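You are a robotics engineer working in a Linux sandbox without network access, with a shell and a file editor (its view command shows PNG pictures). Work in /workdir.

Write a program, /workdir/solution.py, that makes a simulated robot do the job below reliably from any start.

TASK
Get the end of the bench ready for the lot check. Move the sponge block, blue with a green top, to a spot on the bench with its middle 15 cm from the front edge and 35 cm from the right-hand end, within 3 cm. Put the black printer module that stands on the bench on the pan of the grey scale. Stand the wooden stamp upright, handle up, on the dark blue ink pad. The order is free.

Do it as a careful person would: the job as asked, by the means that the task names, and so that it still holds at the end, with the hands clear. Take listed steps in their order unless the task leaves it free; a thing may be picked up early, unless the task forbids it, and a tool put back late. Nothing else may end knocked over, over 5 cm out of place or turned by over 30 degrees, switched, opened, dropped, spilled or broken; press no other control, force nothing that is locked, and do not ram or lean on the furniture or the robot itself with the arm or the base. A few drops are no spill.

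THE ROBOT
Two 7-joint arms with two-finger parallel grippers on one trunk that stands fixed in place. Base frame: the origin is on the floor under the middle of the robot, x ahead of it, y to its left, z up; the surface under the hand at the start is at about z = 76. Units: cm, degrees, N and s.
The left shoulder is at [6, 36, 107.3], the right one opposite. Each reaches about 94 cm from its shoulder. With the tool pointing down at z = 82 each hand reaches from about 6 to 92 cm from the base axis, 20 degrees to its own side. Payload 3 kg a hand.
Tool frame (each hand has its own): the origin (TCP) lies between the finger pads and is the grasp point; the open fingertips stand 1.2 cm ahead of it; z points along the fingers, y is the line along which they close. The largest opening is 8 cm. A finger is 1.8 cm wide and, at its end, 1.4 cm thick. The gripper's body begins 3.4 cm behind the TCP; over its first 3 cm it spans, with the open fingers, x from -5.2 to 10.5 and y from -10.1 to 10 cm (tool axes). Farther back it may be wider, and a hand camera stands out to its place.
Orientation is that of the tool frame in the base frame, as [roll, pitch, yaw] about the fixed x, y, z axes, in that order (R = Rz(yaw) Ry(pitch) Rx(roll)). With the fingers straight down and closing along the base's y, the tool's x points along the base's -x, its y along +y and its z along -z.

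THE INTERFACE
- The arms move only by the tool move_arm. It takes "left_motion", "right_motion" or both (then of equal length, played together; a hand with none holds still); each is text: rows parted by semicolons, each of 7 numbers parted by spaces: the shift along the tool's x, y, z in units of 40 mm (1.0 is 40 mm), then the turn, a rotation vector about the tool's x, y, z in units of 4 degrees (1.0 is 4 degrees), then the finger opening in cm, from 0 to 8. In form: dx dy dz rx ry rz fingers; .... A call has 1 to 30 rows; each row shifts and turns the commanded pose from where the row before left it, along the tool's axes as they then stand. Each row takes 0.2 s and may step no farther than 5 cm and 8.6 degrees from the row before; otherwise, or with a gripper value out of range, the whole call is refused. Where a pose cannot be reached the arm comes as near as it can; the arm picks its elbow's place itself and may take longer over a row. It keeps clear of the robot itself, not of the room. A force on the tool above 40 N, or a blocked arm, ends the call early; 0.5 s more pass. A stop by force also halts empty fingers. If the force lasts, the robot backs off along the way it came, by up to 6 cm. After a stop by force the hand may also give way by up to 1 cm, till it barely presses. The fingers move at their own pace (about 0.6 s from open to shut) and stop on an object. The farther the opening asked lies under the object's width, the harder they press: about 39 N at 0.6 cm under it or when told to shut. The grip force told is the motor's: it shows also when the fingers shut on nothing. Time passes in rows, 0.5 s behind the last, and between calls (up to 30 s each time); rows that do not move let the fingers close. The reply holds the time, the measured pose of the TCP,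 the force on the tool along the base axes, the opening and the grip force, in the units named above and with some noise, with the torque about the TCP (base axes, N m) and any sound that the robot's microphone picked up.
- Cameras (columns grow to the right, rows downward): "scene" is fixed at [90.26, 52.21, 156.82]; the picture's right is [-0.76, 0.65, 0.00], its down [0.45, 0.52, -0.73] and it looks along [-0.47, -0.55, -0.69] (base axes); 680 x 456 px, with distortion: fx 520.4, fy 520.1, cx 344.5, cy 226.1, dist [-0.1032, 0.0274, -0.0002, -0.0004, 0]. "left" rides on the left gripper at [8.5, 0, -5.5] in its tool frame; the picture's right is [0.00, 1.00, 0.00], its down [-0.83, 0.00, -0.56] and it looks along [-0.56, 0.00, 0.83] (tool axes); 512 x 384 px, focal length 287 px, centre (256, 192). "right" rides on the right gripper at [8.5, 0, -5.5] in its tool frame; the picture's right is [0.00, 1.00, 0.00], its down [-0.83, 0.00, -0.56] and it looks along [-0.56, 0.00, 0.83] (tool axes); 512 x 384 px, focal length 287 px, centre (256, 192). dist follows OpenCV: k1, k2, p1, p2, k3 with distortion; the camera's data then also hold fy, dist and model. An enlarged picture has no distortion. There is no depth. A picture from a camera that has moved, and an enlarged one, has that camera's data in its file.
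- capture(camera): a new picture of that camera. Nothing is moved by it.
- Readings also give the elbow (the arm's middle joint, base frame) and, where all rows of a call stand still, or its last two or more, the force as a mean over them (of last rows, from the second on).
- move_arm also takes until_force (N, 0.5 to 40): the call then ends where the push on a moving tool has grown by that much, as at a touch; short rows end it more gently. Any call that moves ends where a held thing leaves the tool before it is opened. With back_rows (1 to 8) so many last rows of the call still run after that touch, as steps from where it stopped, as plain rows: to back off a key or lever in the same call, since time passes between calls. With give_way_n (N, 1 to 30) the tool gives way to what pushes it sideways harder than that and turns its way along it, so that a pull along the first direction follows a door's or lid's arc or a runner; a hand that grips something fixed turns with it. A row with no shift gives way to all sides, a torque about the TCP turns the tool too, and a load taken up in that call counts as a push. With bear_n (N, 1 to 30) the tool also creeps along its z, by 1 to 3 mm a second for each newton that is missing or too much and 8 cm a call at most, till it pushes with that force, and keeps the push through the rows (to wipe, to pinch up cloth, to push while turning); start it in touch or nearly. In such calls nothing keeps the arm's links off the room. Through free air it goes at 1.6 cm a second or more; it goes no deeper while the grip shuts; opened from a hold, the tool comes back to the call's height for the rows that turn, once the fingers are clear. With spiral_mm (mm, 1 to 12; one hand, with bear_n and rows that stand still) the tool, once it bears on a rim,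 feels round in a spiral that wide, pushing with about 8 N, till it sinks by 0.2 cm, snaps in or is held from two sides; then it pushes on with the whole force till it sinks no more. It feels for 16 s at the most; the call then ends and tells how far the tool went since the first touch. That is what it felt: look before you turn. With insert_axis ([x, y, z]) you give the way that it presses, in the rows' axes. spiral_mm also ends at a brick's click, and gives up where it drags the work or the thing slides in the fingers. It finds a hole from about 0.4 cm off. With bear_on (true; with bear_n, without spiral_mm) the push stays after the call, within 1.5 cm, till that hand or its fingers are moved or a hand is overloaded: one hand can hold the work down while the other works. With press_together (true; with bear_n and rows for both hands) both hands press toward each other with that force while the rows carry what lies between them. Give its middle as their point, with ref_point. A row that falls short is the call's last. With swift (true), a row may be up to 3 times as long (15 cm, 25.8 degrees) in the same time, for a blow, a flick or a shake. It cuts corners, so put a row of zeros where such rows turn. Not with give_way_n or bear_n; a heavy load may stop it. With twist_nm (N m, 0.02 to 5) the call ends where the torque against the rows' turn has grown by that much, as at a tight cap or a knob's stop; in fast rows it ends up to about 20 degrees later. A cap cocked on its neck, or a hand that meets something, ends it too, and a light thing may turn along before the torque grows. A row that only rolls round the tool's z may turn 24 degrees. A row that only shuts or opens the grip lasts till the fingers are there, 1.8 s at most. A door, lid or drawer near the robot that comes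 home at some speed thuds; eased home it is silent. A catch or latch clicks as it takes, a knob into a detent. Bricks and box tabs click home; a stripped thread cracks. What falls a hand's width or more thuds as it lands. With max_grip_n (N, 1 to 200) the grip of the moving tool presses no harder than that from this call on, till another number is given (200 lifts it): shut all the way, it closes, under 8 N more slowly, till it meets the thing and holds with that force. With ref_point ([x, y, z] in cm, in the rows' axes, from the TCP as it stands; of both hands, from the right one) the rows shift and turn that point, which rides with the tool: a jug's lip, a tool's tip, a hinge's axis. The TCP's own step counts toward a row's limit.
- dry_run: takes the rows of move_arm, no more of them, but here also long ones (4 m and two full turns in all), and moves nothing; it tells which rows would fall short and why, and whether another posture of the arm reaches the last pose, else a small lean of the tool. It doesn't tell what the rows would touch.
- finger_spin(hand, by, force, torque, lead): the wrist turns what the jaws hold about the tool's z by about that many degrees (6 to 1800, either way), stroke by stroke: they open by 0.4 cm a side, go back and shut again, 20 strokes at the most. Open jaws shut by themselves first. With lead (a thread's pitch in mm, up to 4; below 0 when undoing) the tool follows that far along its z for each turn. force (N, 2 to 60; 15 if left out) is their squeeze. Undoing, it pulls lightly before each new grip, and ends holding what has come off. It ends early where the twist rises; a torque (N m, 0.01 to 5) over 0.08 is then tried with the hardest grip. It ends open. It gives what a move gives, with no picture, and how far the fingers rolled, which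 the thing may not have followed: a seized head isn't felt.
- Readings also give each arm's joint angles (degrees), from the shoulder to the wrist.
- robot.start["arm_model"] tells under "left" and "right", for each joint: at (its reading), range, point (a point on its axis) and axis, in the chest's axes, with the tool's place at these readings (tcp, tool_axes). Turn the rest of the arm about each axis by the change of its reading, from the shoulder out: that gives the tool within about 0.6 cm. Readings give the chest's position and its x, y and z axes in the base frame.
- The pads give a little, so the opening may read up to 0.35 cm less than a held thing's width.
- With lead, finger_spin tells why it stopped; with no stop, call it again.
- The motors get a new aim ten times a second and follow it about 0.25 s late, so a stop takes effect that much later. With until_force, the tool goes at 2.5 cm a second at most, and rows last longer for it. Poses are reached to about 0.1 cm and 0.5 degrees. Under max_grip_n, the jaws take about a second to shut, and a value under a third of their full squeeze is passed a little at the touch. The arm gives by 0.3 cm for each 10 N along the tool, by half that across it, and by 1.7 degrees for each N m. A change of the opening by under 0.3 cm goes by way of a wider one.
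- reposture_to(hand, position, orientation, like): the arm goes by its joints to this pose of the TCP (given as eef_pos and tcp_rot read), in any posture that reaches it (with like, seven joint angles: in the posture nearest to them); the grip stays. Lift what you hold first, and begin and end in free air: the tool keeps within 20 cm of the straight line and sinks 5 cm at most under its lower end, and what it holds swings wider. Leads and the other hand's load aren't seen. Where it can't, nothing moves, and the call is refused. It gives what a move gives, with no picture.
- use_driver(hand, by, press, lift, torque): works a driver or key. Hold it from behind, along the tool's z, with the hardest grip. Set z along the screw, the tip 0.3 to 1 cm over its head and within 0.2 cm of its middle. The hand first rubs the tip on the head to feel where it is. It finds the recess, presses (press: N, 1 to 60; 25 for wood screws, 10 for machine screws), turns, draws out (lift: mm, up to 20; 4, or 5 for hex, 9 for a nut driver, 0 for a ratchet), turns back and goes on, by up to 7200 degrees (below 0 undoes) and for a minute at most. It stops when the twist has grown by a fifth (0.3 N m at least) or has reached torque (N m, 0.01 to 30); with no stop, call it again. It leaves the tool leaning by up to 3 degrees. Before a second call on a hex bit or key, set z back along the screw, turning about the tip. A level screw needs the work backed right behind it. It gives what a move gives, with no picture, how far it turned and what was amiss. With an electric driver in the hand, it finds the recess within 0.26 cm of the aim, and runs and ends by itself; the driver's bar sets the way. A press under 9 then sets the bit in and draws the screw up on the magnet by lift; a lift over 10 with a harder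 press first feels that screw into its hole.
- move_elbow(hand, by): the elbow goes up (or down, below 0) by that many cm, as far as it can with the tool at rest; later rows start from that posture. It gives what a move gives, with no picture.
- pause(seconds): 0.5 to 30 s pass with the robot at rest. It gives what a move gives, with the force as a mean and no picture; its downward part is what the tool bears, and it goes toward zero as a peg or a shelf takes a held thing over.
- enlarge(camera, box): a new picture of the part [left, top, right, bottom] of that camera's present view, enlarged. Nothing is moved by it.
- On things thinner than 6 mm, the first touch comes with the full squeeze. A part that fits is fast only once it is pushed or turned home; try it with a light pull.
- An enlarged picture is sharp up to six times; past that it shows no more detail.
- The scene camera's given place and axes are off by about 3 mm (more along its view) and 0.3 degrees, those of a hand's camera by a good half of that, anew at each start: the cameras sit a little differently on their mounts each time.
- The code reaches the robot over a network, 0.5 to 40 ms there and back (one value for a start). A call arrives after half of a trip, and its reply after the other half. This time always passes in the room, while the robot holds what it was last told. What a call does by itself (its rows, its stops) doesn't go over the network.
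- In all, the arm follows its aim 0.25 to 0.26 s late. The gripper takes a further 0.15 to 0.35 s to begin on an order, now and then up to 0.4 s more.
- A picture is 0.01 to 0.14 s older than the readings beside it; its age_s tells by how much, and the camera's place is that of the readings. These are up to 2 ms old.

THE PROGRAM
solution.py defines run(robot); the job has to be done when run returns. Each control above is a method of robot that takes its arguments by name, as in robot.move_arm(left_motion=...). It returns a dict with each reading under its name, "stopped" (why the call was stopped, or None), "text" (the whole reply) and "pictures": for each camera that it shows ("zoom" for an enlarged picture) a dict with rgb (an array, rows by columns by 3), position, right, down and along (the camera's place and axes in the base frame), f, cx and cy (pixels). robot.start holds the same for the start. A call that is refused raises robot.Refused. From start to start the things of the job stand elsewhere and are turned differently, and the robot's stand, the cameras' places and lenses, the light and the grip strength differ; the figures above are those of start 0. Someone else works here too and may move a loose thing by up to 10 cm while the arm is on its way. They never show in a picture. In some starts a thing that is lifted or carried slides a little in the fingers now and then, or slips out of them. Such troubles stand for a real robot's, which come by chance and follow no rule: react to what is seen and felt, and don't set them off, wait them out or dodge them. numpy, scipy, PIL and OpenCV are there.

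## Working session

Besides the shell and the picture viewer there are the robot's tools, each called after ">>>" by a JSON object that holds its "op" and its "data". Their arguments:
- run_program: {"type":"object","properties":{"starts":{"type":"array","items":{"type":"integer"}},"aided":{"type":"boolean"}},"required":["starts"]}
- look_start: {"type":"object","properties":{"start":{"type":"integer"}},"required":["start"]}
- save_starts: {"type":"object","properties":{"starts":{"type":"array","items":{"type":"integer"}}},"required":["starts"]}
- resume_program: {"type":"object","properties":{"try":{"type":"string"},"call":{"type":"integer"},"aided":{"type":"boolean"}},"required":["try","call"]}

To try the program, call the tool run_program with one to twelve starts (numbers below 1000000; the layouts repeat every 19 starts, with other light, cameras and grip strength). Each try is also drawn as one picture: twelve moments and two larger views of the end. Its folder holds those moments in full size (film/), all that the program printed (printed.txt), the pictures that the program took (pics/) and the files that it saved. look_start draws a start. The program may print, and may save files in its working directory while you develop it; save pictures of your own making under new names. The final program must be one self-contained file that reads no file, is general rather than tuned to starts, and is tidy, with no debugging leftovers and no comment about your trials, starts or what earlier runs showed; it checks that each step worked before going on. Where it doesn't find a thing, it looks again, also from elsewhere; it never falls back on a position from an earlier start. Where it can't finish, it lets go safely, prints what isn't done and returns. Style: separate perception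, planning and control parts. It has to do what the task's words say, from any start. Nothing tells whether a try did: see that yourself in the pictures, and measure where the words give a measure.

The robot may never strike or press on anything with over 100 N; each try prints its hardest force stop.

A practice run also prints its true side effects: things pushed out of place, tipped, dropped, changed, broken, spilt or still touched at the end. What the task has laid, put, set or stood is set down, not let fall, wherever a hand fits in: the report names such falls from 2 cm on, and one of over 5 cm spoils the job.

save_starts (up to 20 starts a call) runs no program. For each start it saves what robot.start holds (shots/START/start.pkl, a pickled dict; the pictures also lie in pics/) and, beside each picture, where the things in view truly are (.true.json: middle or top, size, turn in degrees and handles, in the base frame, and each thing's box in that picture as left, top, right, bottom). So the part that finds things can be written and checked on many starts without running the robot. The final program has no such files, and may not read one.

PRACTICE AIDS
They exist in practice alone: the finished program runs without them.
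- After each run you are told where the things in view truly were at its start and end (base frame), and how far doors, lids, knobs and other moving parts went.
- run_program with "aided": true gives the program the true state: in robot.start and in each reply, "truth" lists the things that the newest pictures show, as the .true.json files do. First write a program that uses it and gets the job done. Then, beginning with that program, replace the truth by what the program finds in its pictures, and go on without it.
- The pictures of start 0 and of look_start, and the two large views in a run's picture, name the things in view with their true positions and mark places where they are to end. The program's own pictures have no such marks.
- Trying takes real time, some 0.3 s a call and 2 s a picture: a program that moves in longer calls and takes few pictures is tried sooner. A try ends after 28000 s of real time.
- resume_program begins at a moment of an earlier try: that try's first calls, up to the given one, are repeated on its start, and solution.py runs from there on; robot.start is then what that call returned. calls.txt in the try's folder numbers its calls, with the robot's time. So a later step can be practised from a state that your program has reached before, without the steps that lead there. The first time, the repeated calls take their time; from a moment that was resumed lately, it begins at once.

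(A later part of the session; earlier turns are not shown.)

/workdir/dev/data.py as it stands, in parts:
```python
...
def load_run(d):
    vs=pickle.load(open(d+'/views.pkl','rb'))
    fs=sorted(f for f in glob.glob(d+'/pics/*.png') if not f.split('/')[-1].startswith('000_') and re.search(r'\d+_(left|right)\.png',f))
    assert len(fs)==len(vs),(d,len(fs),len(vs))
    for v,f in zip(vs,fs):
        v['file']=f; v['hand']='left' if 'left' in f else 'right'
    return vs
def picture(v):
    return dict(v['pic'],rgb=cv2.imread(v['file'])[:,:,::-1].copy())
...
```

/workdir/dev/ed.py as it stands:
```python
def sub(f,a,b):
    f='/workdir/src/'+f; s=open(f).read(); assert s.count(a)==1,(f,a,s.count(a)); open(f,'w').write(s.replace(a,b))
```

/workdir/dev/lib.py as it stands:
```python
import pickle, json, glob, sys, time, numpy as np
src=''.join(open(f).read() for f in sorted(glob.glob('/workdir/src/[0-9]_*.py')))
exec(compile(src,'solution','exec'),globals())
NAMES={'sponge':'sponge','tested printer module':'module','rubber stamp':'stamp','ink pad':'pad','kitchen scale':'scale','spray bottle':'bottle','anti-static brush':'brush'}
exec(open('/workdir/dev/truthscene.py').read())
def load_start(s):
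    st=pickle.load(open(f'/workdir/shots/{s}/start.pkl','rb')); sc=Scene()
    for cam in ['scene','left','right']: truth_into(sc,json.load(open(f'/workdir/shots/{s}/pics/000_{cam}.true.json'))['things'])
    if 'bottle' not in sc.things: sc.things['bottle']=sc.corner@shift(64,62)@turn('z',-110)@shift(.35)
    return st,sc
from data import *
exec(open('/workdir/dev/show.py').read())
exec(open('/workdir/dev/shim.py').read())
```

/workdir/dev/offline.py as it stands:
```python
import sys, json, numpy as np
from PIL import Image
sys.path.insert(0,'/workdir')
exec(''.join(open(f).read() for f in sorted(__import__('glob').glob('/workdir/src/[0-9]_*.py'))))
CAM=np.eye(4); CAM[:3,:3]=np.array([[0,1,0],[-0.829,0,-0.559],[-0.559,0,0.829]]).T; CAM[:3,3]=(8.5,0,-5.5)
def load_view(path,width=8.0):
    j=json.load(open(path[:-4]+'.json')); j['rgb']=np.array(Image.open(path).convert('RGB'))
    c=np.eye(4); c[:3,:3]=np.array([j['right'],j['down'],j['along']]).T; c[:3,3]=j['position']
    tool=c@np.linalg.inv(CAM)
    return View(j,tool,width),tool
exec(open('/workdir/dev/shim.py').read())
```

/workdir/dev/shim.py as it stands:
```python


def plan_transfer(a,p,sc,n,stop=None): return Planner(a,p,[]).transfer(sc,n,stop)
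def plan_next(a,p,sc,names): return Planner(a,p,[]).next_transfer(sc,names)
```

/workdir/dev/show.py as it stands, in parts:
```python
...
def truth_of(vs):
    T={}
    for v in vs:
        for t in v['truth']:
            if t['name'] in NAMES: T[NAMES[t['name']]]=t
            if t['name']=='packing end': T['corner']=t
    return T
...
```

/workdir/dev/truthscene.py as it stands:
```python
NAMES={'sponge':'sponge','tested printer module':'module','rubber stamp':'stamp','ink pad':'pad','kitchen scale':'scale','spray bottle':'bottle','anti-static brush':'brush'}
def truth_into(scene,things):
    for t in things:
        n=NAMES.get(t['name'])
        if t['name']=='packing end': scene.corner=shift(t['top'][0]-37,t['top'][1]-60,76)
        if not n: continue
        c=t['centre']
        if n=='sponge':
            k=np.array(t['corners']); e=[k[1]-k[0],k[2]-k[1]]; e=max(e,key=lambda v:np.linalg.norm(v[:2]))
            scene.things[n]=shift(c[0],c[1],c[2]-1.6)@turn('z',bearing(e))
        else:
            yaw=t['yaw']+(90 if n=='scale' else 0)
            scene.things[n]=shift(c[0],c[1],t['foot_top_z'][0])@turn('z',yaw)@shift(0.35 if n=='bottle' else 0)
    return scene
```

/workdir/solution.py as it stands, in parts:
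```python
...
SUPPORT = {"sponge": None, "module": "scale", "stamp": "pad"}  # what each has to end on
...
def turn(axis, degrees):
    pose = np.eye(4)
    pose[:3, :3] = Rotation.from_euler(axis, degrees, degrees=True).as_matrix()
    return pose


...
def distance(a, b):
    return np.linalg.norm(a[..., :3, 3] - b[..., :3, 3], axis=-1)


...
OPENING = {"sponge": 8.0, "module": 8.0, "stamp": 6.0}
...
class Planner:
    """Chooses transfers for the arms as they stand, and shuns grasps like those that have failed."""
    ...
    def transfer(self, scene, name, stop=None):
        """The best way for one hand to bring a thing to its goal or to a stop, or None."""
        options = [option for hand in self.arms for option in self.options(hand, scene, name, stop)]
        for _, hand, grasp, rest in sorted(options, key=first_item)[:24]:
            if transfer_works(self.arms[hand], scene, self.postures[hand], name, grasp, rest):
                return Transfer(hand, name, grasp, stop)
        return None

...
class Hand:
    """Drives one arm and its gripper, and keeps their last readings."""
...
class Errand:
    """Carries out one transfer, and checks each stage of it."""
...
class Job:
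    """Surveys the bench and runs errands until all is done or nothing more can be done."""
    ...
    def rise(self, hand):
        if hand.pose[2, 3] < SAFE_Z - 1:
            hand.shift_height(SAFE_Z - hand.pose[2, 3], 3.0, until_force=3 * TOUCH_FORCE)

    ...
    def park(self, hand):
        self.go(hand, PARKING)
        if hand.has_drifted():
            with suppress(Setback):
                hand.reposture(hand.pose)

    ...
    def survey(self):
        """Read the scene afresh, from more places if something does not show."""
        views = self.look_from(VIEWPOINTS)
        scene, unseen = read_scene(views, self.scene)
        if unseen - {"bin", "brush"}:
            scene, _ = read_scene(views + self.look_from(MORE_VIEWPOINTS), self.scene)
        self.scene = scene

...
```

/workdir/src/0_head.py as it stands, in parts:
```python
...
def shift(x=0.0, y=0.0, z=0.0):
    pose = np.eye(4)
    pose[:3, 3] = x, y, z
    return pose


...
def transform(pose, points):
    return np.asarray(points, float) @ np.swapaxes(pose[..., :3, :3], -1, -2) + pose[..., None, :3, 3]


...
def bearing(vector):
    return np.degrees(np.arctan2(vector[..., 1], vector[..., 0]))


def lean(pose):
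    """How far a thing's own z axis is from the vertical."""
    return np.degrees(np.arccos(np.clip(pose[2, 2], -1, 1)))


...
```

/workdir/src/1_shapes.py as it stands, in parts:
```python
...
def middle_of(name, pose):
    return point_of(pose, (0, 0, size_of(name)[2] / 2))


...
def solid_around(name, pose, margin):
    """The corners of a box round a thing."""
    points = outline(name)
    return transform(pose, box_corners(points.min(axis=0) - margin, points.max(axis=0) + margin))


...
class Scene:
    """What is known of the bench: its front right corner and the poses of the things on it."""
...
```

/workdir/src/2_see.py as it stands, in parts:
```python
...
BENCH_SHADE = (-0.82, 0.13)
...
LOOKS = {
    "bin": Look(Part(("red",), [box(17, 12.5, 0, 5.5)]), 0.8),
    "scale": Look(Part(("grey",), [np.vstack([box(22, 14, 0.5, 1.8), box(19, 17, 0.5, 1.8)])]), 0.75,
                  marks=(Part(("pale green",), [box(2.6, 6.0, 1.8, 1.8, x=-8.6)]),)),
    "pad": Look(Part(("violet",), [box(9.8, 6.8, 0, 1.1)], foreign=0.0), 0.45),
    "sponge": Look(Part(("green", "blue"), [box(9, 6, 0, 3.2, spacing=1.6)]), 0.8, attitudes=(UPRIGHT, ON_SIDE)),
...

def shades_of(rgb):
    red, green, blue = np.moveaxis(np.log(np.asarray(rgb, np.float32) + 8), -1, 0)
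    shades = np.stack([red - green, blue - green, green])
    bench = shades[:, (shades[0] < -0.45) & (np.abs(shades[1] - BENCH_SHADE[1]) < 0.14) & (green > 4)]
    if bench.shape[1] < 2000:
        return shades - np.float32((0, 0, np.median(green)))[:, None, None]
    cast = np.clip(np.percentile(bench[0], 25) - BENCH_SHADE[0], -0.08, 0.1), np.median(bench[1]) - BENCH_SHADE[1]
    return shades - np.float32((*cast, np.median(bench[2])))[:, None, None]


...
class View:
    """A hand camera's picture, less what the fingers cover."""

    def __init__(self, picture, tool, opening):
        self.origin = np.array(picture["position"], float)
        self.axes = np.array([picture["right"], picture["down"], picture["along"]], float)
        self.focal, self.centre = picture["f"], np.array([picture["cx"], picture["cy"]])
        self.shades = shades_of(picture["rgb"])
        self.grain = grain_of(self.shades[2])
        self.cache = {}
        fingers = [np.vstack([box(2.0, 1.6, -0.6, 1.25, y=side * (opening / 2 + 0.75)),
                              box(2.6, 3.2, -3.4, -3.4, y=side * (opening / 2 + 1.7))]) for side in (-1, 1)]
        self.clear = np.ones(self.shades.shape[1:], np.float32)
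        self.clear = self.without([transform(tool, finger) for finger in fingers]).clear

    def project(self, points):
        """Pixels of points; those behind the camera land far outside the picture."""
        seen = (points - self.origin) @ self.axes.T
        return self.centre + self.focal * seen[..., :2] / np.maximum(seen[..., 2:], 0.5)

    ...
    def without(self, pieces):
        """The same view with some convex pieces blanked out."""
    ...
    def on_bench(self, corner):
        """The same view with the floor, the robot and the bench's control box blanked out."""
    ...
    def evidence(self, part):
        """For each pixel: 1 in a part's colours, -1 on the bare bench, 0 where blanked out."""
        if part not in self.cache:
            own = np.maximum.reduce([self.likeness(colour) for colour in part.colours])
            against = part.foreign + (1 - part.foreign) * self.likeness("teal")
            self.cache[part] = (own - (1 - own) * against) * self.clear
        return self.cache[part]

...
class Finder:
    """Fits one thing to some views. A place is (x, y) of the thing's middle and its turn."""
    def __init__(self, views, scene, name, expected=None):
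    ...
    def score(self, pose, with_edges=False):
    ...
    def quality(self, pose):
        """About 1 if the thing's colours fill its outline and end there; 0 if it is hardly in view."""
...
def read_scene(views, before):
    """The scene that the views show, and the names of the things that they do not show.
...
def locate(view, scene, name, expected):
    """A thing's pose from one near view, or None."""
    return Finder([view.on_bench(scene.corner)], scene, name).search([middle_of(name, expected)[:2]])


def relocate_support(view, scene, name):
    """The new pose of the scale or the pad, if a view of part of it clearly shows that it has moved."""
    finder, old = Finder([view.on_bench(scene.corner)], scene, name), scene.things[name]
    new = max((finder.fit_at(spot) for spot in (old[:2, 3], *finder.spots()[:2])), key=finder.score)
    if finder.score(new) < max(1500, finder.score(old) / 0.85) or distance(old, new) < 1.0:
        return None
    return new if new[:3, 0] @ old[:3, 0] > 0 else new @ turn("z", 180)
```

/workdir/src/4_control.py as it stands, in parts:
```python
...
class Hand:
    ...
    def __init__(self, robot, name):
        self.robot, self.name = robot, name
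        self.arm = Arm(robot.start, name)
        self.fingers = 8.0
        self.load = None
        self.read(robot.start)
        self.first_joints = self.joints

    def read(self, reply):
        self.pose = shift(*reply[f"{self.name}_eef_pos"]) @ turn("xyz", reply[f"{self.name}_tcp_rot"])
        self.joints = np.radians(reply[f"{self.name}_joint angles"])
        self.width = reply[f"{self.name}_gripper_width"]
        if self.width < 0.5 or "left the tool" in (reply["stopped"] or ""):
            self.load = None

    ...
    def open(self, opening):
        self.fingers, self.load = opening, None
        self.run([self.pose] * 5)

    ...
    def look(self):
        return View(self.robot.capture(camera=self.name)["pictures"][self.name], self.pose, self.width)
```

View /workdir/dev/o.png

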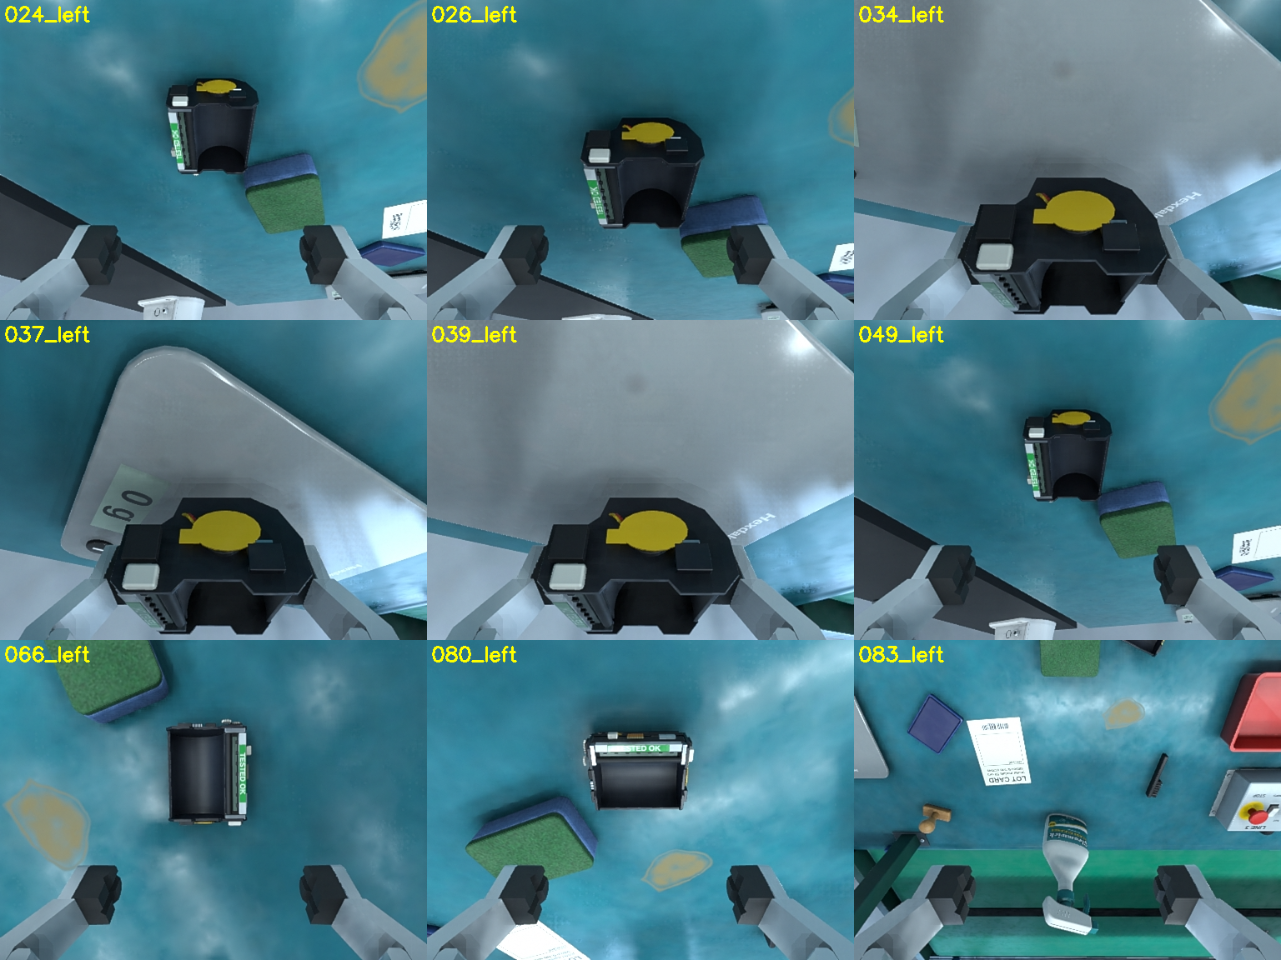

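```bash
cd /workdir; cat > dev/r165.py <<'E'
exec(open('/workdir/dev/offline.py').read())
import glob
d='/workdir/runs/048_start165/pics/'
def V(n,w=8.0): return load_view(glob.glob(d+n+'_*.png')[0],w)
def fmt(p,n='scale'): return None if p is None else (middle_of(n,p).round(1).tolist(),'lean %.0f'%lean(p),'yaw %.0f'%bearing(p[:3,0]))
sc,un=read_scene([V(n)[0] for n in ('009','011','017','019')],Scene()); print(fmt(sc.things['scale']),fmt(sc.things['module'],'module'))
for n in ('024','026'):
    v,tool=V(n); p=locate(v,sc.without('module'),'module',sc.things['module']); print(n,fmt(p,'module')); sc.things['module']=p
load=np.linalg.inv(tool@shift(z=5))@p
ims=[]; true=sc.things['scale']
for n in ('034','037','039'):
    v,tool=V(n,5.7); v=v.without([solid_around('module',tool@load,0.3)])
    f=Finder([v.on_bench(sc.corner)],sc,'scale'); old=sc.things['scale']
    new=relocate_support(v,sc,'scale')
    print(n,'tool',tool[:3,3].round(1),'old',round(f.score(old)),'true',round(f.score(true)),'new',fmt(new),new is not None and round(f.score(new)), 'bench px',((v.shades[0]<-.45)).sum())
    e=f.views[0].evidence(LOOKS['scale'].body); im=cv2.cvtColor(np.uint8(127+127*np.clip(e,-1,1)),cv2.COLOR_GRAY2BGR)
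    for P,c in ((true,(0,200,0)),(new,(0,0,255))):
        if P is not None: cv2.polylines(im,[cv2.convexHull(v.project(transform(P,LOOKS['scale'].body.pieces[0])).astype(np.int32))],True,c,2)
    ims.append(im)
    for y,x in ((100,250),(100,60),(200,470),(20,490)): print('    ',(y,x),v.shades[:,y,x].round(2))
    if new is not None: sc.things['scale']=new
cv2.imwrite('/workdir/dev/o.png',np.hstack(ims))
for n in ('049','066','080','096','098'):
    v,tool=V(n); print(n,fmt(locate(v,sc.without('module'),'module',sc.things['module']),'module'))
E
OMP_NUM_THREADS=1 python dev/r165.py; cat dev/tsupport.py dev/tfalse.py
```

```text
([61.8, -25.1, 77.4], 'lean 0', 'yaw -0') ([46.1, 33.8, 77.6], 'lean 0', 'yaw 67')
024 ([46.1, 34.4, 77.6], 'lean 0', 'yaw 67')
026 ([46.2, 34.5, 77.6], 'lean 0', 'yaw 68')
034 tool [ 63.6 -25.1  82. ] old 10752 true 10752 new ([56.0, -22.6, 77.4], 'lean 0', 'yaw -19') 14369 bench px 16554
     (100, 250) [-0.21  0.02  0.21]
     (100, 60) [-0.23  0.02  0.03]
     (200, 470) [-0.28  0.09  0.5 ]
     (20, 490) [-0.5   0.06  0.15]
037 tool [ 56.8 -22.   81.7] old -26058 true 39340 new ([62.0, -25.3, 77.4], 'lean 0', 'yaw 0') 43712 bench px 70411
     (100, 250) [-0.11  0.02  0.33]
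     (100, 60) [-0.84  0.14 -0.15]
     (200, 470) [-0.11  0.04  0.54]
     (20, 490) [-0.35  0.08  0.51]
039 tool [ 63.9 -25.3  81.8] old 11377 true 11856 new ([56.1, -22.3, 77.4], 'lean 0', 'yaw -20') 15649 bench px 15772
     (100, 250) [-0.22  0.    0.23]
     (100, 60) [-0.24  0.02  0.08]
     (200, 470) [-0.28  0.08  0.44]
     (20, 490) [-0.45  0.06  0.2 ]
049 ([46.0, 34.5, 77.6], 'lean 0', 'yaw 68')
066 ([46.6, 34.0, 77.8], 'lean 25', 'yaw 68')
080 ([45.8, 34.1, 77.6], 'lean 0', 'yaw 68')
096 ([46.0, 34.2, 77.6], 'lean 0', 'yaw 68')
098 ([46.0, 34.3, 77.6], 'lean 0', 'yaw 69')
import sys; sys.path.insert(0,'dev')
from lib import *
np.set_printoptions(suppress=True,linewidth=200)
R={}; ims=[]; rng=np.random.default_rng(0)
for d in RUNS:
    vs=load_run(d); sc=Scene(); L0=vs[4]['line']
    for i,v in enumerate(vs):
        if v['where']!='transfer': truth_into(sc,v['truth']); continue
        k=v['line']-L0; T=truth_of([v])
        if k==8:
            truth_into(sc,v['truth']); n=min((n for n in STEPS if n in T),key=lambda n:np.linalg.norm(v['tool'][:3,3]-T[n]['centre']))
            load=Load(n,np.linalg.inv(v['tool'])@(true_pose(T[n]) if n=='module' else sc.things[n]))
        if k==16 and SUPPORT[n]:
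            S=SUPPORT[n]; view=mk(v)
            if n=='module': view=view.without([solid_around(n,v['tool']@load.pose,.3)])
            true=sc.things[S]; f=Finder([view.on_bench(sc.corner)],sc,S); best=f.fit_at(true[:2,3]); row=[f.score(best),distance(best,true),f.quality(best)]
            for r in (.5,2.5,5,10):
                a=rng.uniform(0,7); s2=Scene(sc.corner,dict(sc.things)); s2.things[S]=shift(r*np.cos(a),r*np.sin(a))@true
                p=locate_support(view,s2,S); row+=[f.score(s2.things[S])/row[0],-1 if p is None else distance(p,true)]
            if n=='stamp': row.append(swing_in_hand(mk(v),v['tool'],load))
            R.setdefault(S,[]).append(row)
            if d[-2:] in('13','26','12','25'): ims.append(draw(view,picture(v)['rgb'],{S:best}))
for n,rs in R.items(): print(n); print(np.percentile(rs,[0,10,50,90,100],axis=0).round(2))
mont(ims,4)
import sys; sys.path.insert(0,'dev')
from lib import *
cv2.setNumThreads(1)
def one(d):
    vs=load_run(d); idx=[i for i,v in enumerate(vs) if v['where']=='survey'][::4]; out=[]
    for i in idx[0],idx[-1]:
        g=vs[i:i+4]; sc=Scene(); [truth_into(sc,v['truth']) for v in vs[:i+4]]
        sc.things['bottle']=sc.corner@shift(64,62)@turn('z',-110)@shift(.35); sc.things['brush']=sc.corner@shift(49.9,82.3)@turn('z',-10); sc.things['bin']=sc.corner@shift(35.5,101)@turn('z',90)
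        views=[mk(v).on_bench(sc.corner) for v in g]; done=[]
        for n in LOOKS:
            f=Finder(views,sc,n); good=(-1,-1); bad=(-1,None)
            for k,s in enumerate(f.spots()):
                p=f.fit_at(s); q=f.quality(p)
                if distance(p,sc.things[n])<4: good=max(good,(q,k))
                elif q>bad[0]: bad=(q,(p[:2,3]-sc.corner[:2,3]).round())
            out.append((d.split('/')[-1],i,n,good,bad)); done.append(n)
    return out
if __name__=='__main__':
    from multiprocessing import Pool
    R=sum(Pool(2).map(one,sys.argv[1:] or RUNS),[])
    for n in LOOKS:
        rs=[r for r in R if r[2]==n]
        print(n,'true',[(r[0][4:],r[1],round(float(r[3][0]),2)) for r in sorted(rs,key=lambda r:r[3][0])[:4]],'rank',max(r[3][1] for r in rs))
        print('     false',[(r[0][4:],r[1],round(float(r[4][0]),2),r[4][1]) for r in sorted(rs,key=lambda r:-r[4][0])[:4]])
```

View /workdir/dev/o.png

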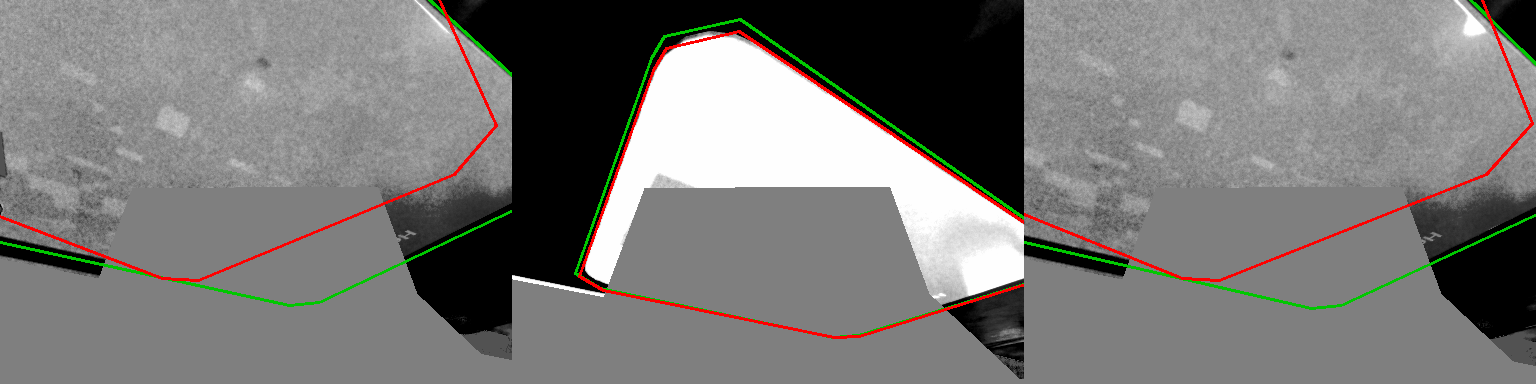

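```bash
cd /workdir; cat > dev/t30.py <<'E'
import glob,json,numpy as np
from PIL import Image
def cast(f):
    red,green,blue=np.moveaxis(np.log(np.asarray(Image.open(f).convert('RGB'),np.float32)+8),-1,0)
    s=np.stack([red-green,blue-green,green]); b=s[:,(s[0]<-.45)&(np.abs(s[1]-.13)<.14)&(green>4)]
    if b.shape[1]<2000: return b.shape[1],0,0,0
    return b.shape[1],np.clip(np.percentile(b[0],25)+.82,-.08,.1),np.median(b[1])-.13,np.median(b[2])
rows=[];wide=[]
for d in sorted(glob.glob('/workdir/runs/04[078]_*')):
    for h in ('left','right'):
        fs=sorted(glob.glob(d+'/pics/*_%s.png'%h))[1:]
        C=np.array([cast(f) for f in fs]); z=np.array([json.load(open(f[:-4]+'.json'))['position'][2] for f in fs])
        w=z>112; ref=np.median(C[w],axis=0); wide+=list(C[w]-ref*(0,1,1,1))
        rows+=list(C[~w]-ref*(0,1,1,1))
rows=np.array(rows); wide=np.array(wide); np.set_printoptions(suppress=True,precision=3,linewidth=200)
print('wide',len(wide)); print(np.percentile(wide,[0,5,50,95,100],axis=0).T)
for lo,hi in ((0,2000),(2000,20000),(20000,40000),(40000,70000),(70000,1e6)):
    r=rows[(rows[:,0]>=lo)&(rows[:,0]<hi)]
    if len(r): print(lo,hi,len(r)); print(np.percentile(r[:,1:],[0,5,50,95,100],axis=0).T)
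E
OMP_NUM_THREADS=1 python dev/t30.py; cat dev/shim.py dev/data.py
cat > dev/shuttle.py <<'E'

def run(robot):
    job=Job(robot)
    for hand in job.hands: job.rise(hand)
    job.park(job.hands[-1]); job.survey(); home=job.scene.things['stamp']; out=[]
    W=[]; g=Hand.grip
    def grip(s,n): g(s,n); W.append(s.width)
    Hand.grip=grip
    for i in range(8):
        P=Planner({h.name:h.arm for h in job.hands},{h.name:h.joints for h in job.hands},[])
        t=P.transfer(job.scene,'stamp',home if i%2 else None)
        if t is None: out.append('noplan'); break
        h=next(h for h in job.hands if h.name==t.hand)
        try: Errand(h,job.scene,t).run(); out.append('ok(%.0f)'%(180-lean(t.grasp)))
        except Setback as e: out.append(str(e)[:45]); job.park(h); job.survey()
        job.park(h)
    print(out,W)
E
(cat src/[0-9]_*.py dev/shuttle.py) > solution.py
```

```text
wide 604
[[ 38529.     48577.5    79850.5   113432.9   124006.   ]
 [    -0.023     -0.013      0.         0.014      0.022]
 [    -0.006     -0.002      0.         0.002      0.005]
 [    -0.158     -0.083      0.         0.085      0.173]]
2000 20000 13
[[ 0.003  0.011  0.065  0.134  0.134]
 [-0.007 -0.004  0.004  0.026  0.027]
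 [-0.155 -0.141 -0.096  0.01   0.09 ]]
20000 40000 18
[[-0.04  -0.038  0.018  0.077  0.081]
 [ 0.003  0.005  0.009  0.027  0.03 ]
 [-0.531 -0.303 -0.144 -0.031 -0.019]]
40000 70000 36
[[-0.052 -0.035  0.003  0.046  0.069]
 [-0.007 -0.004  0.007  0.017  0.019]
 [-0.298 -0.216 -0.118 -0.009  0.047]]
70000 1000000.0 340
[[-0.047 -0.019  0.01   0.048  0.098]
 [-0.018 -0.008  0.002  0.011  0.019]
 [-0.415 -0.267 -0.1    0.068  0.177]]


def plan_transfer(a,p,sc,n,stop=None): return Planner(a,p,[]).transfer(sc,n,stop)
def plan_next(a,p,sc,names): return Planner(a,p,[]).next_transfer(sc,names)
import pickle,glob,re,cv2,numpy as np
def load_run(d):
    vs=pickle.load(open(d+'/views.pkl','rb'))
    fs=sorted(f for f in glob.glob(d+'/pics/*.png') if not f.split('/')[-1].startswith('000_') and re.search(r'\d+_(left|right)\.png',f))
    assert len(fs)==len(vs),(d,len(fs),len(vs))
    for v,f in zip(vs,fs):
        v['file']=f; v['hand']='left' if 'left' in f else 'right'
    return vs
def picture(v):
    return dict(v['pic'],rgb=cv2.imread(v['file'])[:,:,::-1].copy())
RUNS=sorted(glob.glob('/workdir/runs/00[567]_start*'),key=lambda d:int(d.split('start')[-1]))
```

>>> {"op": "run_program", "data": {"starts": [160,163,164,169], "aided": true}}

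```text
start 160: the program ran to its end; ended at 414 s after 139 calls; force stops 0; side effects: none; picture: runs/049_start160/film.png
truly, at the start (base frame, cm): sponge middle [55.5, 33.8, 77.6]; packing end top [55.0, 20.0, 76.0], turned -90.0 degrees; tested printer module middle [58.7, 22.3, 77.6], turned -77.0 degrees; kitchen scale pan top [58.8, -25.0, 77.8], turned -90.0 degrees; rubber stamp middle [80.6, -1.6, 79.9], turned -134.0 degrees; ink pad middle [47.3, -7.3, 76.6], turned 126.0 degrees; kitchen scale middle [57.0, -25.0, 76.9], turned -90.0 degrees; spray bottle trigger middle [83.3, 25.4, 98.5], turned to -0.0 degrees (shut 0.0, open 20.0); kitchen scale tare button middle [48.4, -30.5, 77.9], slid to -0.0 (shut 0.0, open 0.2); spray bottle middle [82.0, 22.0, 89.5], turned -110.0 degrees; lot card middle [63.0, 8.0, 76.0], turned -86.0 degrees; anti-static brush middle [67.9, 42.3, 77.0], turned -10.0 degrees; reject bin middle [53.5, 61.0, 78.7], turned -90.0 degrees
truly, at the end (base frame, cm): sponge middle [55.5, 33.8, 77.6]; packing end top [55.0, 20.0, 76.0], turned -90.0 degrees; tested printer module middle [58.7, 22.3, 77.6], turned -77.0 degrees; kitchen scale pan top [58.8, -25.0, 77.8], turned -90.0 degrees; rubber stamp middle [80.6, -1.7, 79.9], turned -139.0 degrees; ink pad middle [47.3, -7.3, 76.6], turned 126.0 degrees; reject bin middle [53.5, 61.0, 78.7], turned -90.0 degrees
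truly, parts that move: spray bottle trigger turns from 0 (shut) to 20 (open) degrees: -0 at the start, -0 to -0 on the way, -0 at the end; kitchen scale tare button slides from 0 (shut) to 2 (open) mm: -0 at the start, -0 to -0 on the way, -0 at the end
['ok(8)', 'ok(8)', 'ok(8)', 'ok(8)', 'ok(8)', 'ok(8)', 'ok(8)', 'ok(8)'] [3.04, 3.06, 2.98, 3.02, 3.05, 3.05, 3.03, 3.03]

start 163: the program ran to its end; ended at 354 s after 131 calls; force stops 0; side effects: none; picture: runs/049_start163/film.png
truly, at the start (base frame, cm): sponge middle [50.5, 38.8, 77.6]; packing end top [55.0, 20.0, 76.0], turned -90.0 degrees; tested printer module middle [48.9, 15.8, 77.6], turned -72.0 degrees; kitchen scale pan top [58.8, -25.0, 77.8], turned -90.0 degrees; rubber stamp middle [77.3, -9.3, 79.9], turned -175.0 degrees; ink pad middle [47.7, -3.1, 76.6], turned 73.0 degrees; spray bottle trigger middle [83.3, 25.4, 98.5], turned to -0.0 degrees (shut 0.0, open 20.0); kitchen scale middle [57.0, -25.0, 76.9], turned -90.0 degrees; kitchen scale tare button middle [48.4, -30.5, 77.9], slid to -0.0 (shut 0.0, open 0.2); lot card middle [63.0, 8.0, 76.0], turned -86.0 degrees; spray bottle middle [82.0, 22.0, 89.5], turned -110.0 degrees; anti-static brush middle [67.8, 42.3, 77.0], turned -10.0 degrees
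truly, at the end (base frame, cm): sponge middle [50.5, 38.8, 77.6]; packing end top [55.0, 20.0, 76.0], turned -90.0 degrees; tested printer module middle [48.9, 15.8, 77.6], turned -72.0 degrees; kitchen scale pan top [58.8, -25.0, 77.8], turned -90.0 degrees; rubber stamp middle [77.2, -9.3, 79.9], turned -170.0 degrees; ink pad middle [47.7, -3.1, 76.6], turned 73.0 degrees; reject bin middle [53.5, 61.0, 78.7], turned -90.0 degrees
truly, parts that move: spray bottle trigger turns from 0 (shut) to 20 (open) degrees: -0 at the start, -0 to -0 on the way, -0 at the end; kitchen scale tare button slides from 0 (shut) to 2 (open) mm: -0 at the start, -0 to -0 on the way, -0 at the end
['ok(0)', 'ok(0)', 'ok(0)', 'ok(0)', 'ok(0)', 'ok(0)', 'ok(0)', 'ok(0)'] [3.01, 3.0, 3.05, 3.04, 3.04, 3.02, 3.02, 3.05]

start 164: the program ran to its end; ended at 399 s after 141 calls; force stops 0; side effects: none; picture: runs/049_start164/film.png
truly, at the start (base frame, cm): sponge middle [58.4, 33.8, 77.6]; packing end top [65.0, 20.0, 76.0], turned -90.0 degrees; tested printer module middle [47.8, 22.1, 77.6], turned 49.0 degrees; kitchen scale pan top [68.8, -25.0, 77.8], turned -90.0 degrees; rubber stamp middle [91.1, 9.5, 79.9], turned -169.0 degrees; ink pad middle [59.8, -1.5, 76.6], turned 95.0 degrees; kitchen scale middle [67.0, -25.0, 76.9], turned -90.0 degrees; kitchen scale tare button middle [58.4, -30.5, 77.9], slid to -0.0 (shut 0.0, open 0.2); anti-static brush middle [77.9, 42.3, 77.0], turned -10.0 degrees; spray bottle trigger middle [93.3, 25.4, 98.5], turned to -0.0 degrees (shut 0.0, open 20.0); lot card middle [73.0, 8.0, 76.0], turned -86.0 degrees; spray bottle middle [92.0, 22.0, 89.5], turned -110.0 degrees; reject bin middle [63.5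, 61.0, 78.7], turned -90.0 degrees
truly, at the end (base frame, cm): sponge middle [58.4, 33.8, 77.6]; packing end top [65.0, 20.0, 76.0], turned -90.0 degrees; tested printer module middle [47.8, 22.1, 77.6], turned 49.0 degrees; kitchen scale pan top [68.8, -25.0, 77.8], turned -90.0 degrees; rubber stamp middle [91.2, 9.4, 79.9], turned 19.0 degrees; ink pad middle [59.8, -1.5, 76.6], turned 95.0 degrees
truly, parts that move: kitchen scale tare button slides from 0 (shut) to 2 (open) mm: -0 at the start, -0 to -0 on the way, -0 at the end; spray bottle trigger turns from 0 (shut) to 20 (open) degrees: -0 at the start, -0 to -0 on the way, -0 at the end
['ok(67)', 'ok(67)', 'ok(67)', 'ok(52)', 'ok(67)', 'ok(52)', 'ok(60)', 'ok(60)'] [3.02, 3.03, 3.0, 3.04, 3.04, 3.05, 3.0, 3.04]

start 169: the program ran to its end; ended at 392 s after 140 calls; force stops 0; side effects: none; picture: runs/049_start169/film.png
truly, at the start (base frame, cm): sponge middle [50.1, 32.3, 77.6]; packing end top [65.0, 20.0, 76.0], turned -90.0 degrees; tested printer module middle [39.2, 14.2, 77.6], turned 42.0 degrees; kitchen scale pan top [68.8, -25.0, 77.8], turned -90.0 degrees; rubber stamp middle [60.6, -8.4, 79.9], turned 7.0 degrees; ink pad middle [57.3, 1.8, 76.6], turned -88.0 degrees; kitchen scale tare button middle [58.4, -30.5, 77.9], slid to -0.0 (shut 0.0, open 0.2); kitchen scale middle [67.0, -25.0, 76.9], turned -90.0 degrees; lot card middle [73.0, 8.0, 76.0], turned -86.0 degrees; anti-static brush middle [77.9, 42.3, 77.0], turned -10.0 degrees; spray bottle trigger middle [93.3, 25.4, 98.5], turned to -0.0 degrees (shut 0.0, open 20.0); spray bottle middle [92.0, 22.0, 89.5], turned -110.0 degrees
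truly, at the end (base frame, cm): sponge middle [50.1, 32.3, 77.6]; packing end top [65.0, 20.0, 76.0], turned -90.0 degrees; tested printer module middle [39.2, 14.2, 77.6], turned 42.0 degrees; kitchen scale pan top [68.8, -25.0, 77.8], turned -90.0 degrees; rubber stamp middle [60.4, -8.0, 79.9], turned 9.0 degrees; ink pad middle [57.3, 1.8, 76.6], turned -88.0 degrees
truly, parts that move: kitchen scale tare button slides from 0 (shut) to 2 (open) mm: -0 at the start, -0 to -0 on the way, -0 at the end; spray bottle trigger turns from 0 (shut) to 20 (open) degrees: -0 at the start, -0 to -0 on the way, -0 at the end
['it slipped out of the fingers', 'ok(0)', 'ok(8)', 'ok(0)', 'ok(0)', 'ok(0)', 'ok(0)', 'ok(0)'] [3.03, 3.05, 3.04, 2.98, 3.02, 3.04, 3.07, 3.03]
```

```bash
cd /workdir; cp dev/final_v7.py solution.py; rm -rf src_bak9; cp -r src src_bak9; python - <<'E'
import sys; sys.path.insert(0,'dev')
from ed import sub
sub('2_see.py','''def shades_of(rgb):
    red, green''','''def shades_of(rgb, cast):
    """A picture's shades and the camera's colour cast. If that is not known yet, it is judged by the bench."""
    red, green''')
sub('2_see.py','''        return shades - np.float32((0, 0, np.median(green)))[:, None, None]
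    cast = np.clip(np.percentile(bench[0], 25) - BENCH_SHADE[0], -0.08, 0.1), np.median(bench[1]) - BENCH_SHADE[1]
    return shades - np.float32((*cast, np.median(bench[2])))[:, None, None]
''','''        return shades - np.float32((*(cast or (0, 0)), np.median(green)))[:, None, None], cast
    if cast is None:
        cast = np.clip(np.percentile(bench[0], 25) - BENCH_SHADE[0], -0.08, 0.1), np.median(bench[1]) - BENCH_SHADE[1]
    return shades - np.float32((*cast, np.median(bench[2])))[:, None, None], cast
''')
sub('2_see.py','''    def __init__(self, picture, tool, opening):''','''    def __init__(self, picture, tool, opening, cast):''')
sub('2_see.py','''        self.shades = shades_of(picture["rgb"])''','''        self.shades, self.cast = shades_of(picture["rgb"], cast)''')
sub('4_control.py','''        self.load = None
        self.read(robot.start)''','''        self.load = None
        self.cast = None  # of the camera's colours; it is kept from the first view, which is a wide one
        self.read(robot.start)''')
sub('4_control.py','''        return View(self.robot.capture(camera=self.name)["pictures"][self.name], self.pose, self.width)''',
'''        view = View(self.robot.capture(camera=self.name)["pictures"][self.name], self.pose, self.width, self.cast)
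        self.cast = view.cast
        return view''')
E
cat > dev/t31.py <<'E'
# cast per view (old) against cast from the first view (new): near looks, surveys and support checks on recorded aided runs
import sys; sys.path.insert(0,'/workdir/dev')
from lib import *
from multiprocessing import Pool
def one(d):
    try: vs=load_run(d)
    except Exception: return []
    out=[]
    for mode in ('old','new'):
        casts={}; rng=np.random.default_rng(1)
        def M(v):
            w=View(picture(v),v['tool'],v['width'],casts.get(v['hand']))
            if mode=='new': casts[v['hand']]=w.cast
            return w
        sc,un=read_scene([M(v) for v in vs[:4]],Scene()); T=truth_of(vs[:4])
        out.append((mode,'survey',d[-12:],0,bool(un) or any(lean(sc.things[n])>5 for n in SUPPORT),max(np.linalg.norm((middle_of(n,sc.things[n])-T[n]['centre'])[:2]) for n in (*SUPPORT,'pad','scale') if n in T and n in sc.things)))
        for i,v in enumerate(vs):
            if v['tool'][2,3]>100 or not v['truth']: continue
            T=truth_of([v])
            for n in SUPPORT:
                t=T.get(n)
                if not t: continue
                r=np.linalg.norm(np.subtract(t['centre'],v['tool'][:3,3]))
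                if r<14 and abs(v['width']-OPENING[n])<.3:
                    p=locate(M(v),sc.without(*SUPPORT),n,shift(*t['centre'])); tilt=t.get('tilt') or 0
                    out.append((mode,n,d[-12:],i,p is None or abs(lean(p)-tilt)>6,0 if p is None else np.linalg.norm((middle_of(n,p)-t['centre'])[:2])))
                S=SUPPORT[n]
                if S and r<4 and v['width']<OPENING[n]-1 and S in T and np.linalg.norm((middle_of(S,sc.things[S])-T[S]['centre'])[:2])<1:
                    w=M(v)
                    if n=='module': w=w.without([solid_around(n,shift(*t['centre'])@shift(z=-1.6)@turn('z',bearing(v['tool'][:3,0])),.4)])
                    p=relocate_support(w,sc,S); out.append((mode,S+' still',d[-12:],i,p is not None and distance(p,sc.things[S])>1.5,0))
                    for k in (4,8):
                        a=rng.uniform(0,7); s2=Scene(sc.corner,{**sc.things,S:shift(k*np.cos(a),k*np.sin(a))@sc.things[S]})
                        p=relocate_support(w,s2,S); e=distance(s2.things[S] if p is None else p,sc.things[S]); out.append((mode,S+' moved',d[-12:],i,e>2.5,e))
    return out
if __name__=='__main__':
    R=sum(Pool(2).map(one,sorted(sum((glob.glob(a) for a in sys.argv[1:]),[])),1),[])
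    for k in sorted({r[1] for r in R}):
        for mode in ('old','new'):
            rs=[r for r in R if r[:2]==(mode,k)]; e=[r[5] for r in rs]
            print(k,mode,len(rs),'bad',sum(bool(r[4]) for r in rs),'err %.2f max %.2f'%(np.mean(e),max(e)),[(r[2],r[3]) for r in rs if r[4]][:5] if 'still' in k or k in('survey','stamp','sponge') else '')
E
sed -i 's/return View(j,tool,width),tool/return View(j,tool,width,CAST.get(path.split("_")[-1])),tool/; s/^def load_view/CAST={}\ndef load_view/' dev/offline.py
sed -i 's/^sc,un=read_scene/CAST["left.png"]=V("009")[0].cast; CAST["right.png"]=V("017")[0].cast\nsc,un=read_scene/' dev/r165.py
export OMP_NUM_THREADS=1; python dev/r165.py | grep -v '^     '; time timeout 540 python dev/t31.py 'runs/03[489]_*'
```

```text
([61.9, -25.1, 77.4], 'lean 0', 'yaw 0') ([46.1, 33.7, 77.6], 'lean 0', 'yaw 66')
024 ([46.1, 34.4, 77.6], 'lean 0', 'yaw 67')
026 ([46.2, 34.5, 77.6], 'lean 0', 'yaw 68')
034 tool [ 63.6 -25.1  82. ] old 103406 true 103406 new None False bench px 7875
037 tool [ 56.8 -22.   81.7] old 41765 true 41765 new None False bench px 69619
039 tool [ 63.9 -25.3  81.8] old 104725 true 104725 new None False bench px 6905
049 ([46.0, 34.6, 77.6], 'lean 0', 'yaw 68')
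066 ([46.6, 34.1, 77.8], 'lean 25', 'yaw 68')
080 ([45.8, 34.1, 77.6], 'lean 0', 'yaw 68')
096 ([46.0, 34.2, 77.6], 'lean 0', 'yaw 68')
098 ([46.0, 34.3, 77.6], 'lean 0', 'yaw 69')
module old 151 bad 23 err 0.21 max 0.81 
module new 151 bad 23 err 0.21 max 0.81 
pad moved old 42 bad 13 err 1.98 max 8.00 
pad moved new 42 bad 13 err 1.97 max 8.00 
pad still old 21 bad 0 err 0.00 max 0.00 []
pad still new 21 bad 0 err 0.00 max 0.00 []
scale moved old 14 bad 3 err 0.99 max 4.00 
scale moved new 14 bad 3 err 1.00 max 4.00 
scale still old 7 bad 0 err 0.00 max 0.00 []
scale still new 7 bad 0 err 0.00 max 0.00 []
sponge old 68 bad 1 err 0.20 max 0.45 [('/038_start89', 12)]
sponge new 68 bad 1 err 1.03 max 56.53 [('/038_start89', 12)]
stamp old 132 bad 0 err 0.18 max 0.69 []
stamp new 132 bad 0 err 0.18 max 0.71 []
survey old 22 bad 0 err 0.34 max 0.56 []
survey new 22 bad 0 err 0.34 max 0.50 []
real	4m18.239s
user	8m26.035s
sys	0m2.329s
```

```bash
cd /workdir; cat > dev/t32.py <<'E'
import sys; sys.path.insert(0,'/workdir/dev')
from lib import *
ims=[]
def setup(d):
    vs=load_run(d); casts={}
    def M(v):
        w=View(picture(v),v['tool'],v['width'],casts.get(v['hand'])); casts[v['hand']]=w.cast; return w
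    return vs,M,read_scene([M(v) for v in vs[:4]],Scene())[0]
def paint(v,w,n,p,c,im=None):
    im=cv2.imread(v['file']) if im is None else im
    if p is not None: cv2.polylines(im,[cv2.convexHull(w.project(transform(p,np.vstack(LOOKS[n].body.pieces))).astype(np.int32))],True,c,2)
    return im
vs,M,sc=setup('runs/038_start89'); v=vs[12]; w=M(v); t=truth_of([v])['sponge']; p=locate(w,sc.without(*SUPPORT),'sponge',shift(*t['centre']))
print(t['centre'],v['tool'][:3,3],p[:3,3],Finder([w.on_bench(sc.corner)],sc,'sponge').quality(p)); ims.append(paint(v,w,'sponge',p,(0,0,255)))
for d in sorted(glob.glob('runs/03[49]_*')):
    vs,M,sc=setup(d); rng=np.random.default_rng(1)
    for i,v in enumerate(vs):
        T=truth_of([v]) if v['truth'] else {}
        if 'stamp' in T and 'pad' in T and v['width']<5 and np.linalg.norm(np.subtract(T['stamp']['centre'],v['tool'][:3,3]))<4:
            w=M(v); f=Finder([w.on_bench(sc.corner)],sc,'pad'); true=sc.things['pad']; r=[]
            for k in (4,8):
                a=rng.uniform(0,7); old=shift(k*np.cos(a),k*np.sin(a))@true; s2=Scene(sc.corner,{**sc.things,'pad':old}); p=relocate_support(w,s2,'pad')
                r.append((round(f.score(old)),p is not None and (round(f.score(p)),round(float(distance(p,true)),1))))
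            print(d[-11:],i,'true',round(f.score(true)),r)
            if len(ims)<6 and not all(x[1] and x[1][1]<2.5 for x in r): ims.append(paint(v,w,'pad',true,(0,255,0)))
ims+=[ims[0]*0]*(6-len(ims)); cv2.imwrite('dev/o.png',cv2.resize(np.vstack([np.hstack(ims[:3]),np.hstack(ims[3:])]),None,fx=.8,fy=.8))
E
OMP_NUM_THREADS=1 python dev/t32.py
```

```text
[49.6, 22.5, 77.6] [45.73 33.22 83.36] [51.67930867 79.28403233 79.        ] 0.71119374
034_start49 95 true 2028 [(-4759, (2071, 0.2)), (37, (2058, 0.4))]
034_start52 41 true 18422 [(5725, (18664, 0.1)), (-625, (18658, 0.1))]
034_start53 55 true 11209 [(-4505, (11555, 0.2)), (-1698, (11575, 0.1))]
034_start55 43 true 2593 [(302, (2878, 0.2)), (-12161, (2878, 0.2))]
034_start57 27 true 13206 [(-7191, (14091, 0.4)), (-4452, (14091, 0.4))]
034_start58 43 true 21331 [(8395, (21435, 0.1)), (-1777, (21435, 0.1))]
034_start59 77 true 22225 [(2323, (22786, 0.2)), (-14820, (22792, 0.2))]
034_start60 71 true 12219 [(-4778, (12296, 0.0)), (-4107, (12277, 0.1))]
034_start61 63 true 11776 [(-7007, (11908, 0.1)), (-1716, (11908, 0.1))]
034_start62 28 true 21043 [(1468, (21898, 0.4)), (-9432, (21887, 0.4))]
039_start77 20 true 0 [(0, False), (-7502, False)]
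039_start78 20 true 0 [(0, False), (-7747, False)]
039_start82 27 true 20158 [(419, (20621, 0.3)), (-5261, (20623, 0.3))]
039_start85 20 true 217 [(-217, False), (16, False)]
```

View /workdir/dev/o.png

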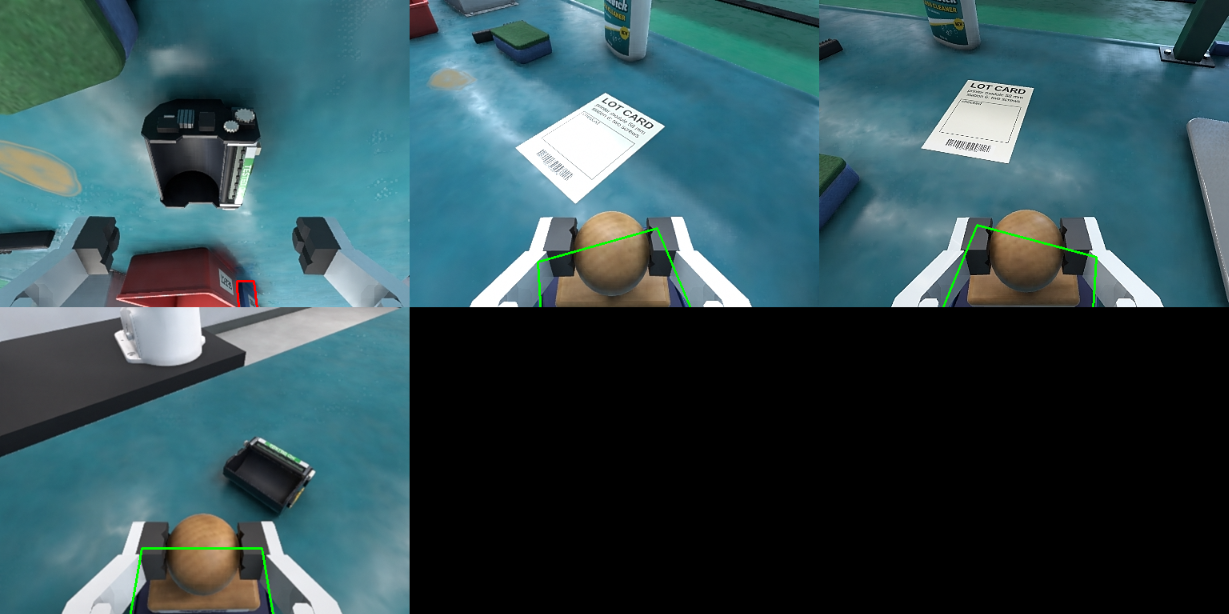

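```bash
cd /workdir; cat src/[0-9]_*.py > solution.py; awk 'length>120 {print FNR": "length}' solution.py; python -c "import solution; print('ok')"; grep -n -i -E "sabot|spy|truth|pickle|debug|VERBOSE|imread" solution.py; diff dev/final_v7.py solution.py; cp solution.py dev/final_v8.py
```

```text
ok
328c328,329
< def shades_of(rgb):
---
> def shades_of(rgb, cast):
>     """A picture's shades and the camera's colour cast. If that is not known yet, it is judged by the bench."""
333,335c334,337
<         return shades - np.float32((0, 0, np.median(green)))[:, None, None]
<     cast = np.clip(np.percentile(bench[0], 25) - BENCH_SHADE[0], -0.08, 0.1), np.median(bench[1]) - BENCH_SHADE[1]
<     return shades - np.float32((*cast, np.median(bench[2])))[:, None, None]
---
>         return shades - np.float32((*(cast or (0, 0)), np.median(green)))[:, None, None], cast
>     if cast is None:
>         cast = np.clip(np.percentile(bench[0], 25) - BENCH_SHADE[0], -0.08, 0.1), np.median(bench[1]) - BENCH_SHADE[1]
>     return shades - np.float32((*cast, np.median(bench[2])))[:, None, None], cast
349c351
<     def __init__(self, picture, tool, opening):
---
>     def __init__(self, picture, tool, opening, cast):
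353c355
<         self.shades = shades_of(picture["rgb"])
---
>         self.shades, self.cast = shades_of(picture["rgb"], cast)
1092a1095
>         self.cast = None  # of the camera's colours; it is kept from the first view, which is a wide one
1175c1178,1180
<         return View(self.robot.capture(camera=self.name)["pictures"][self.name], self.pose, self.width)
---
>         view = View(self.robot.capture(camera=self.name)["pictures"][self.name], self.pose, self.width, self.cast)
>         self.cast = view.cast
>         return view
```

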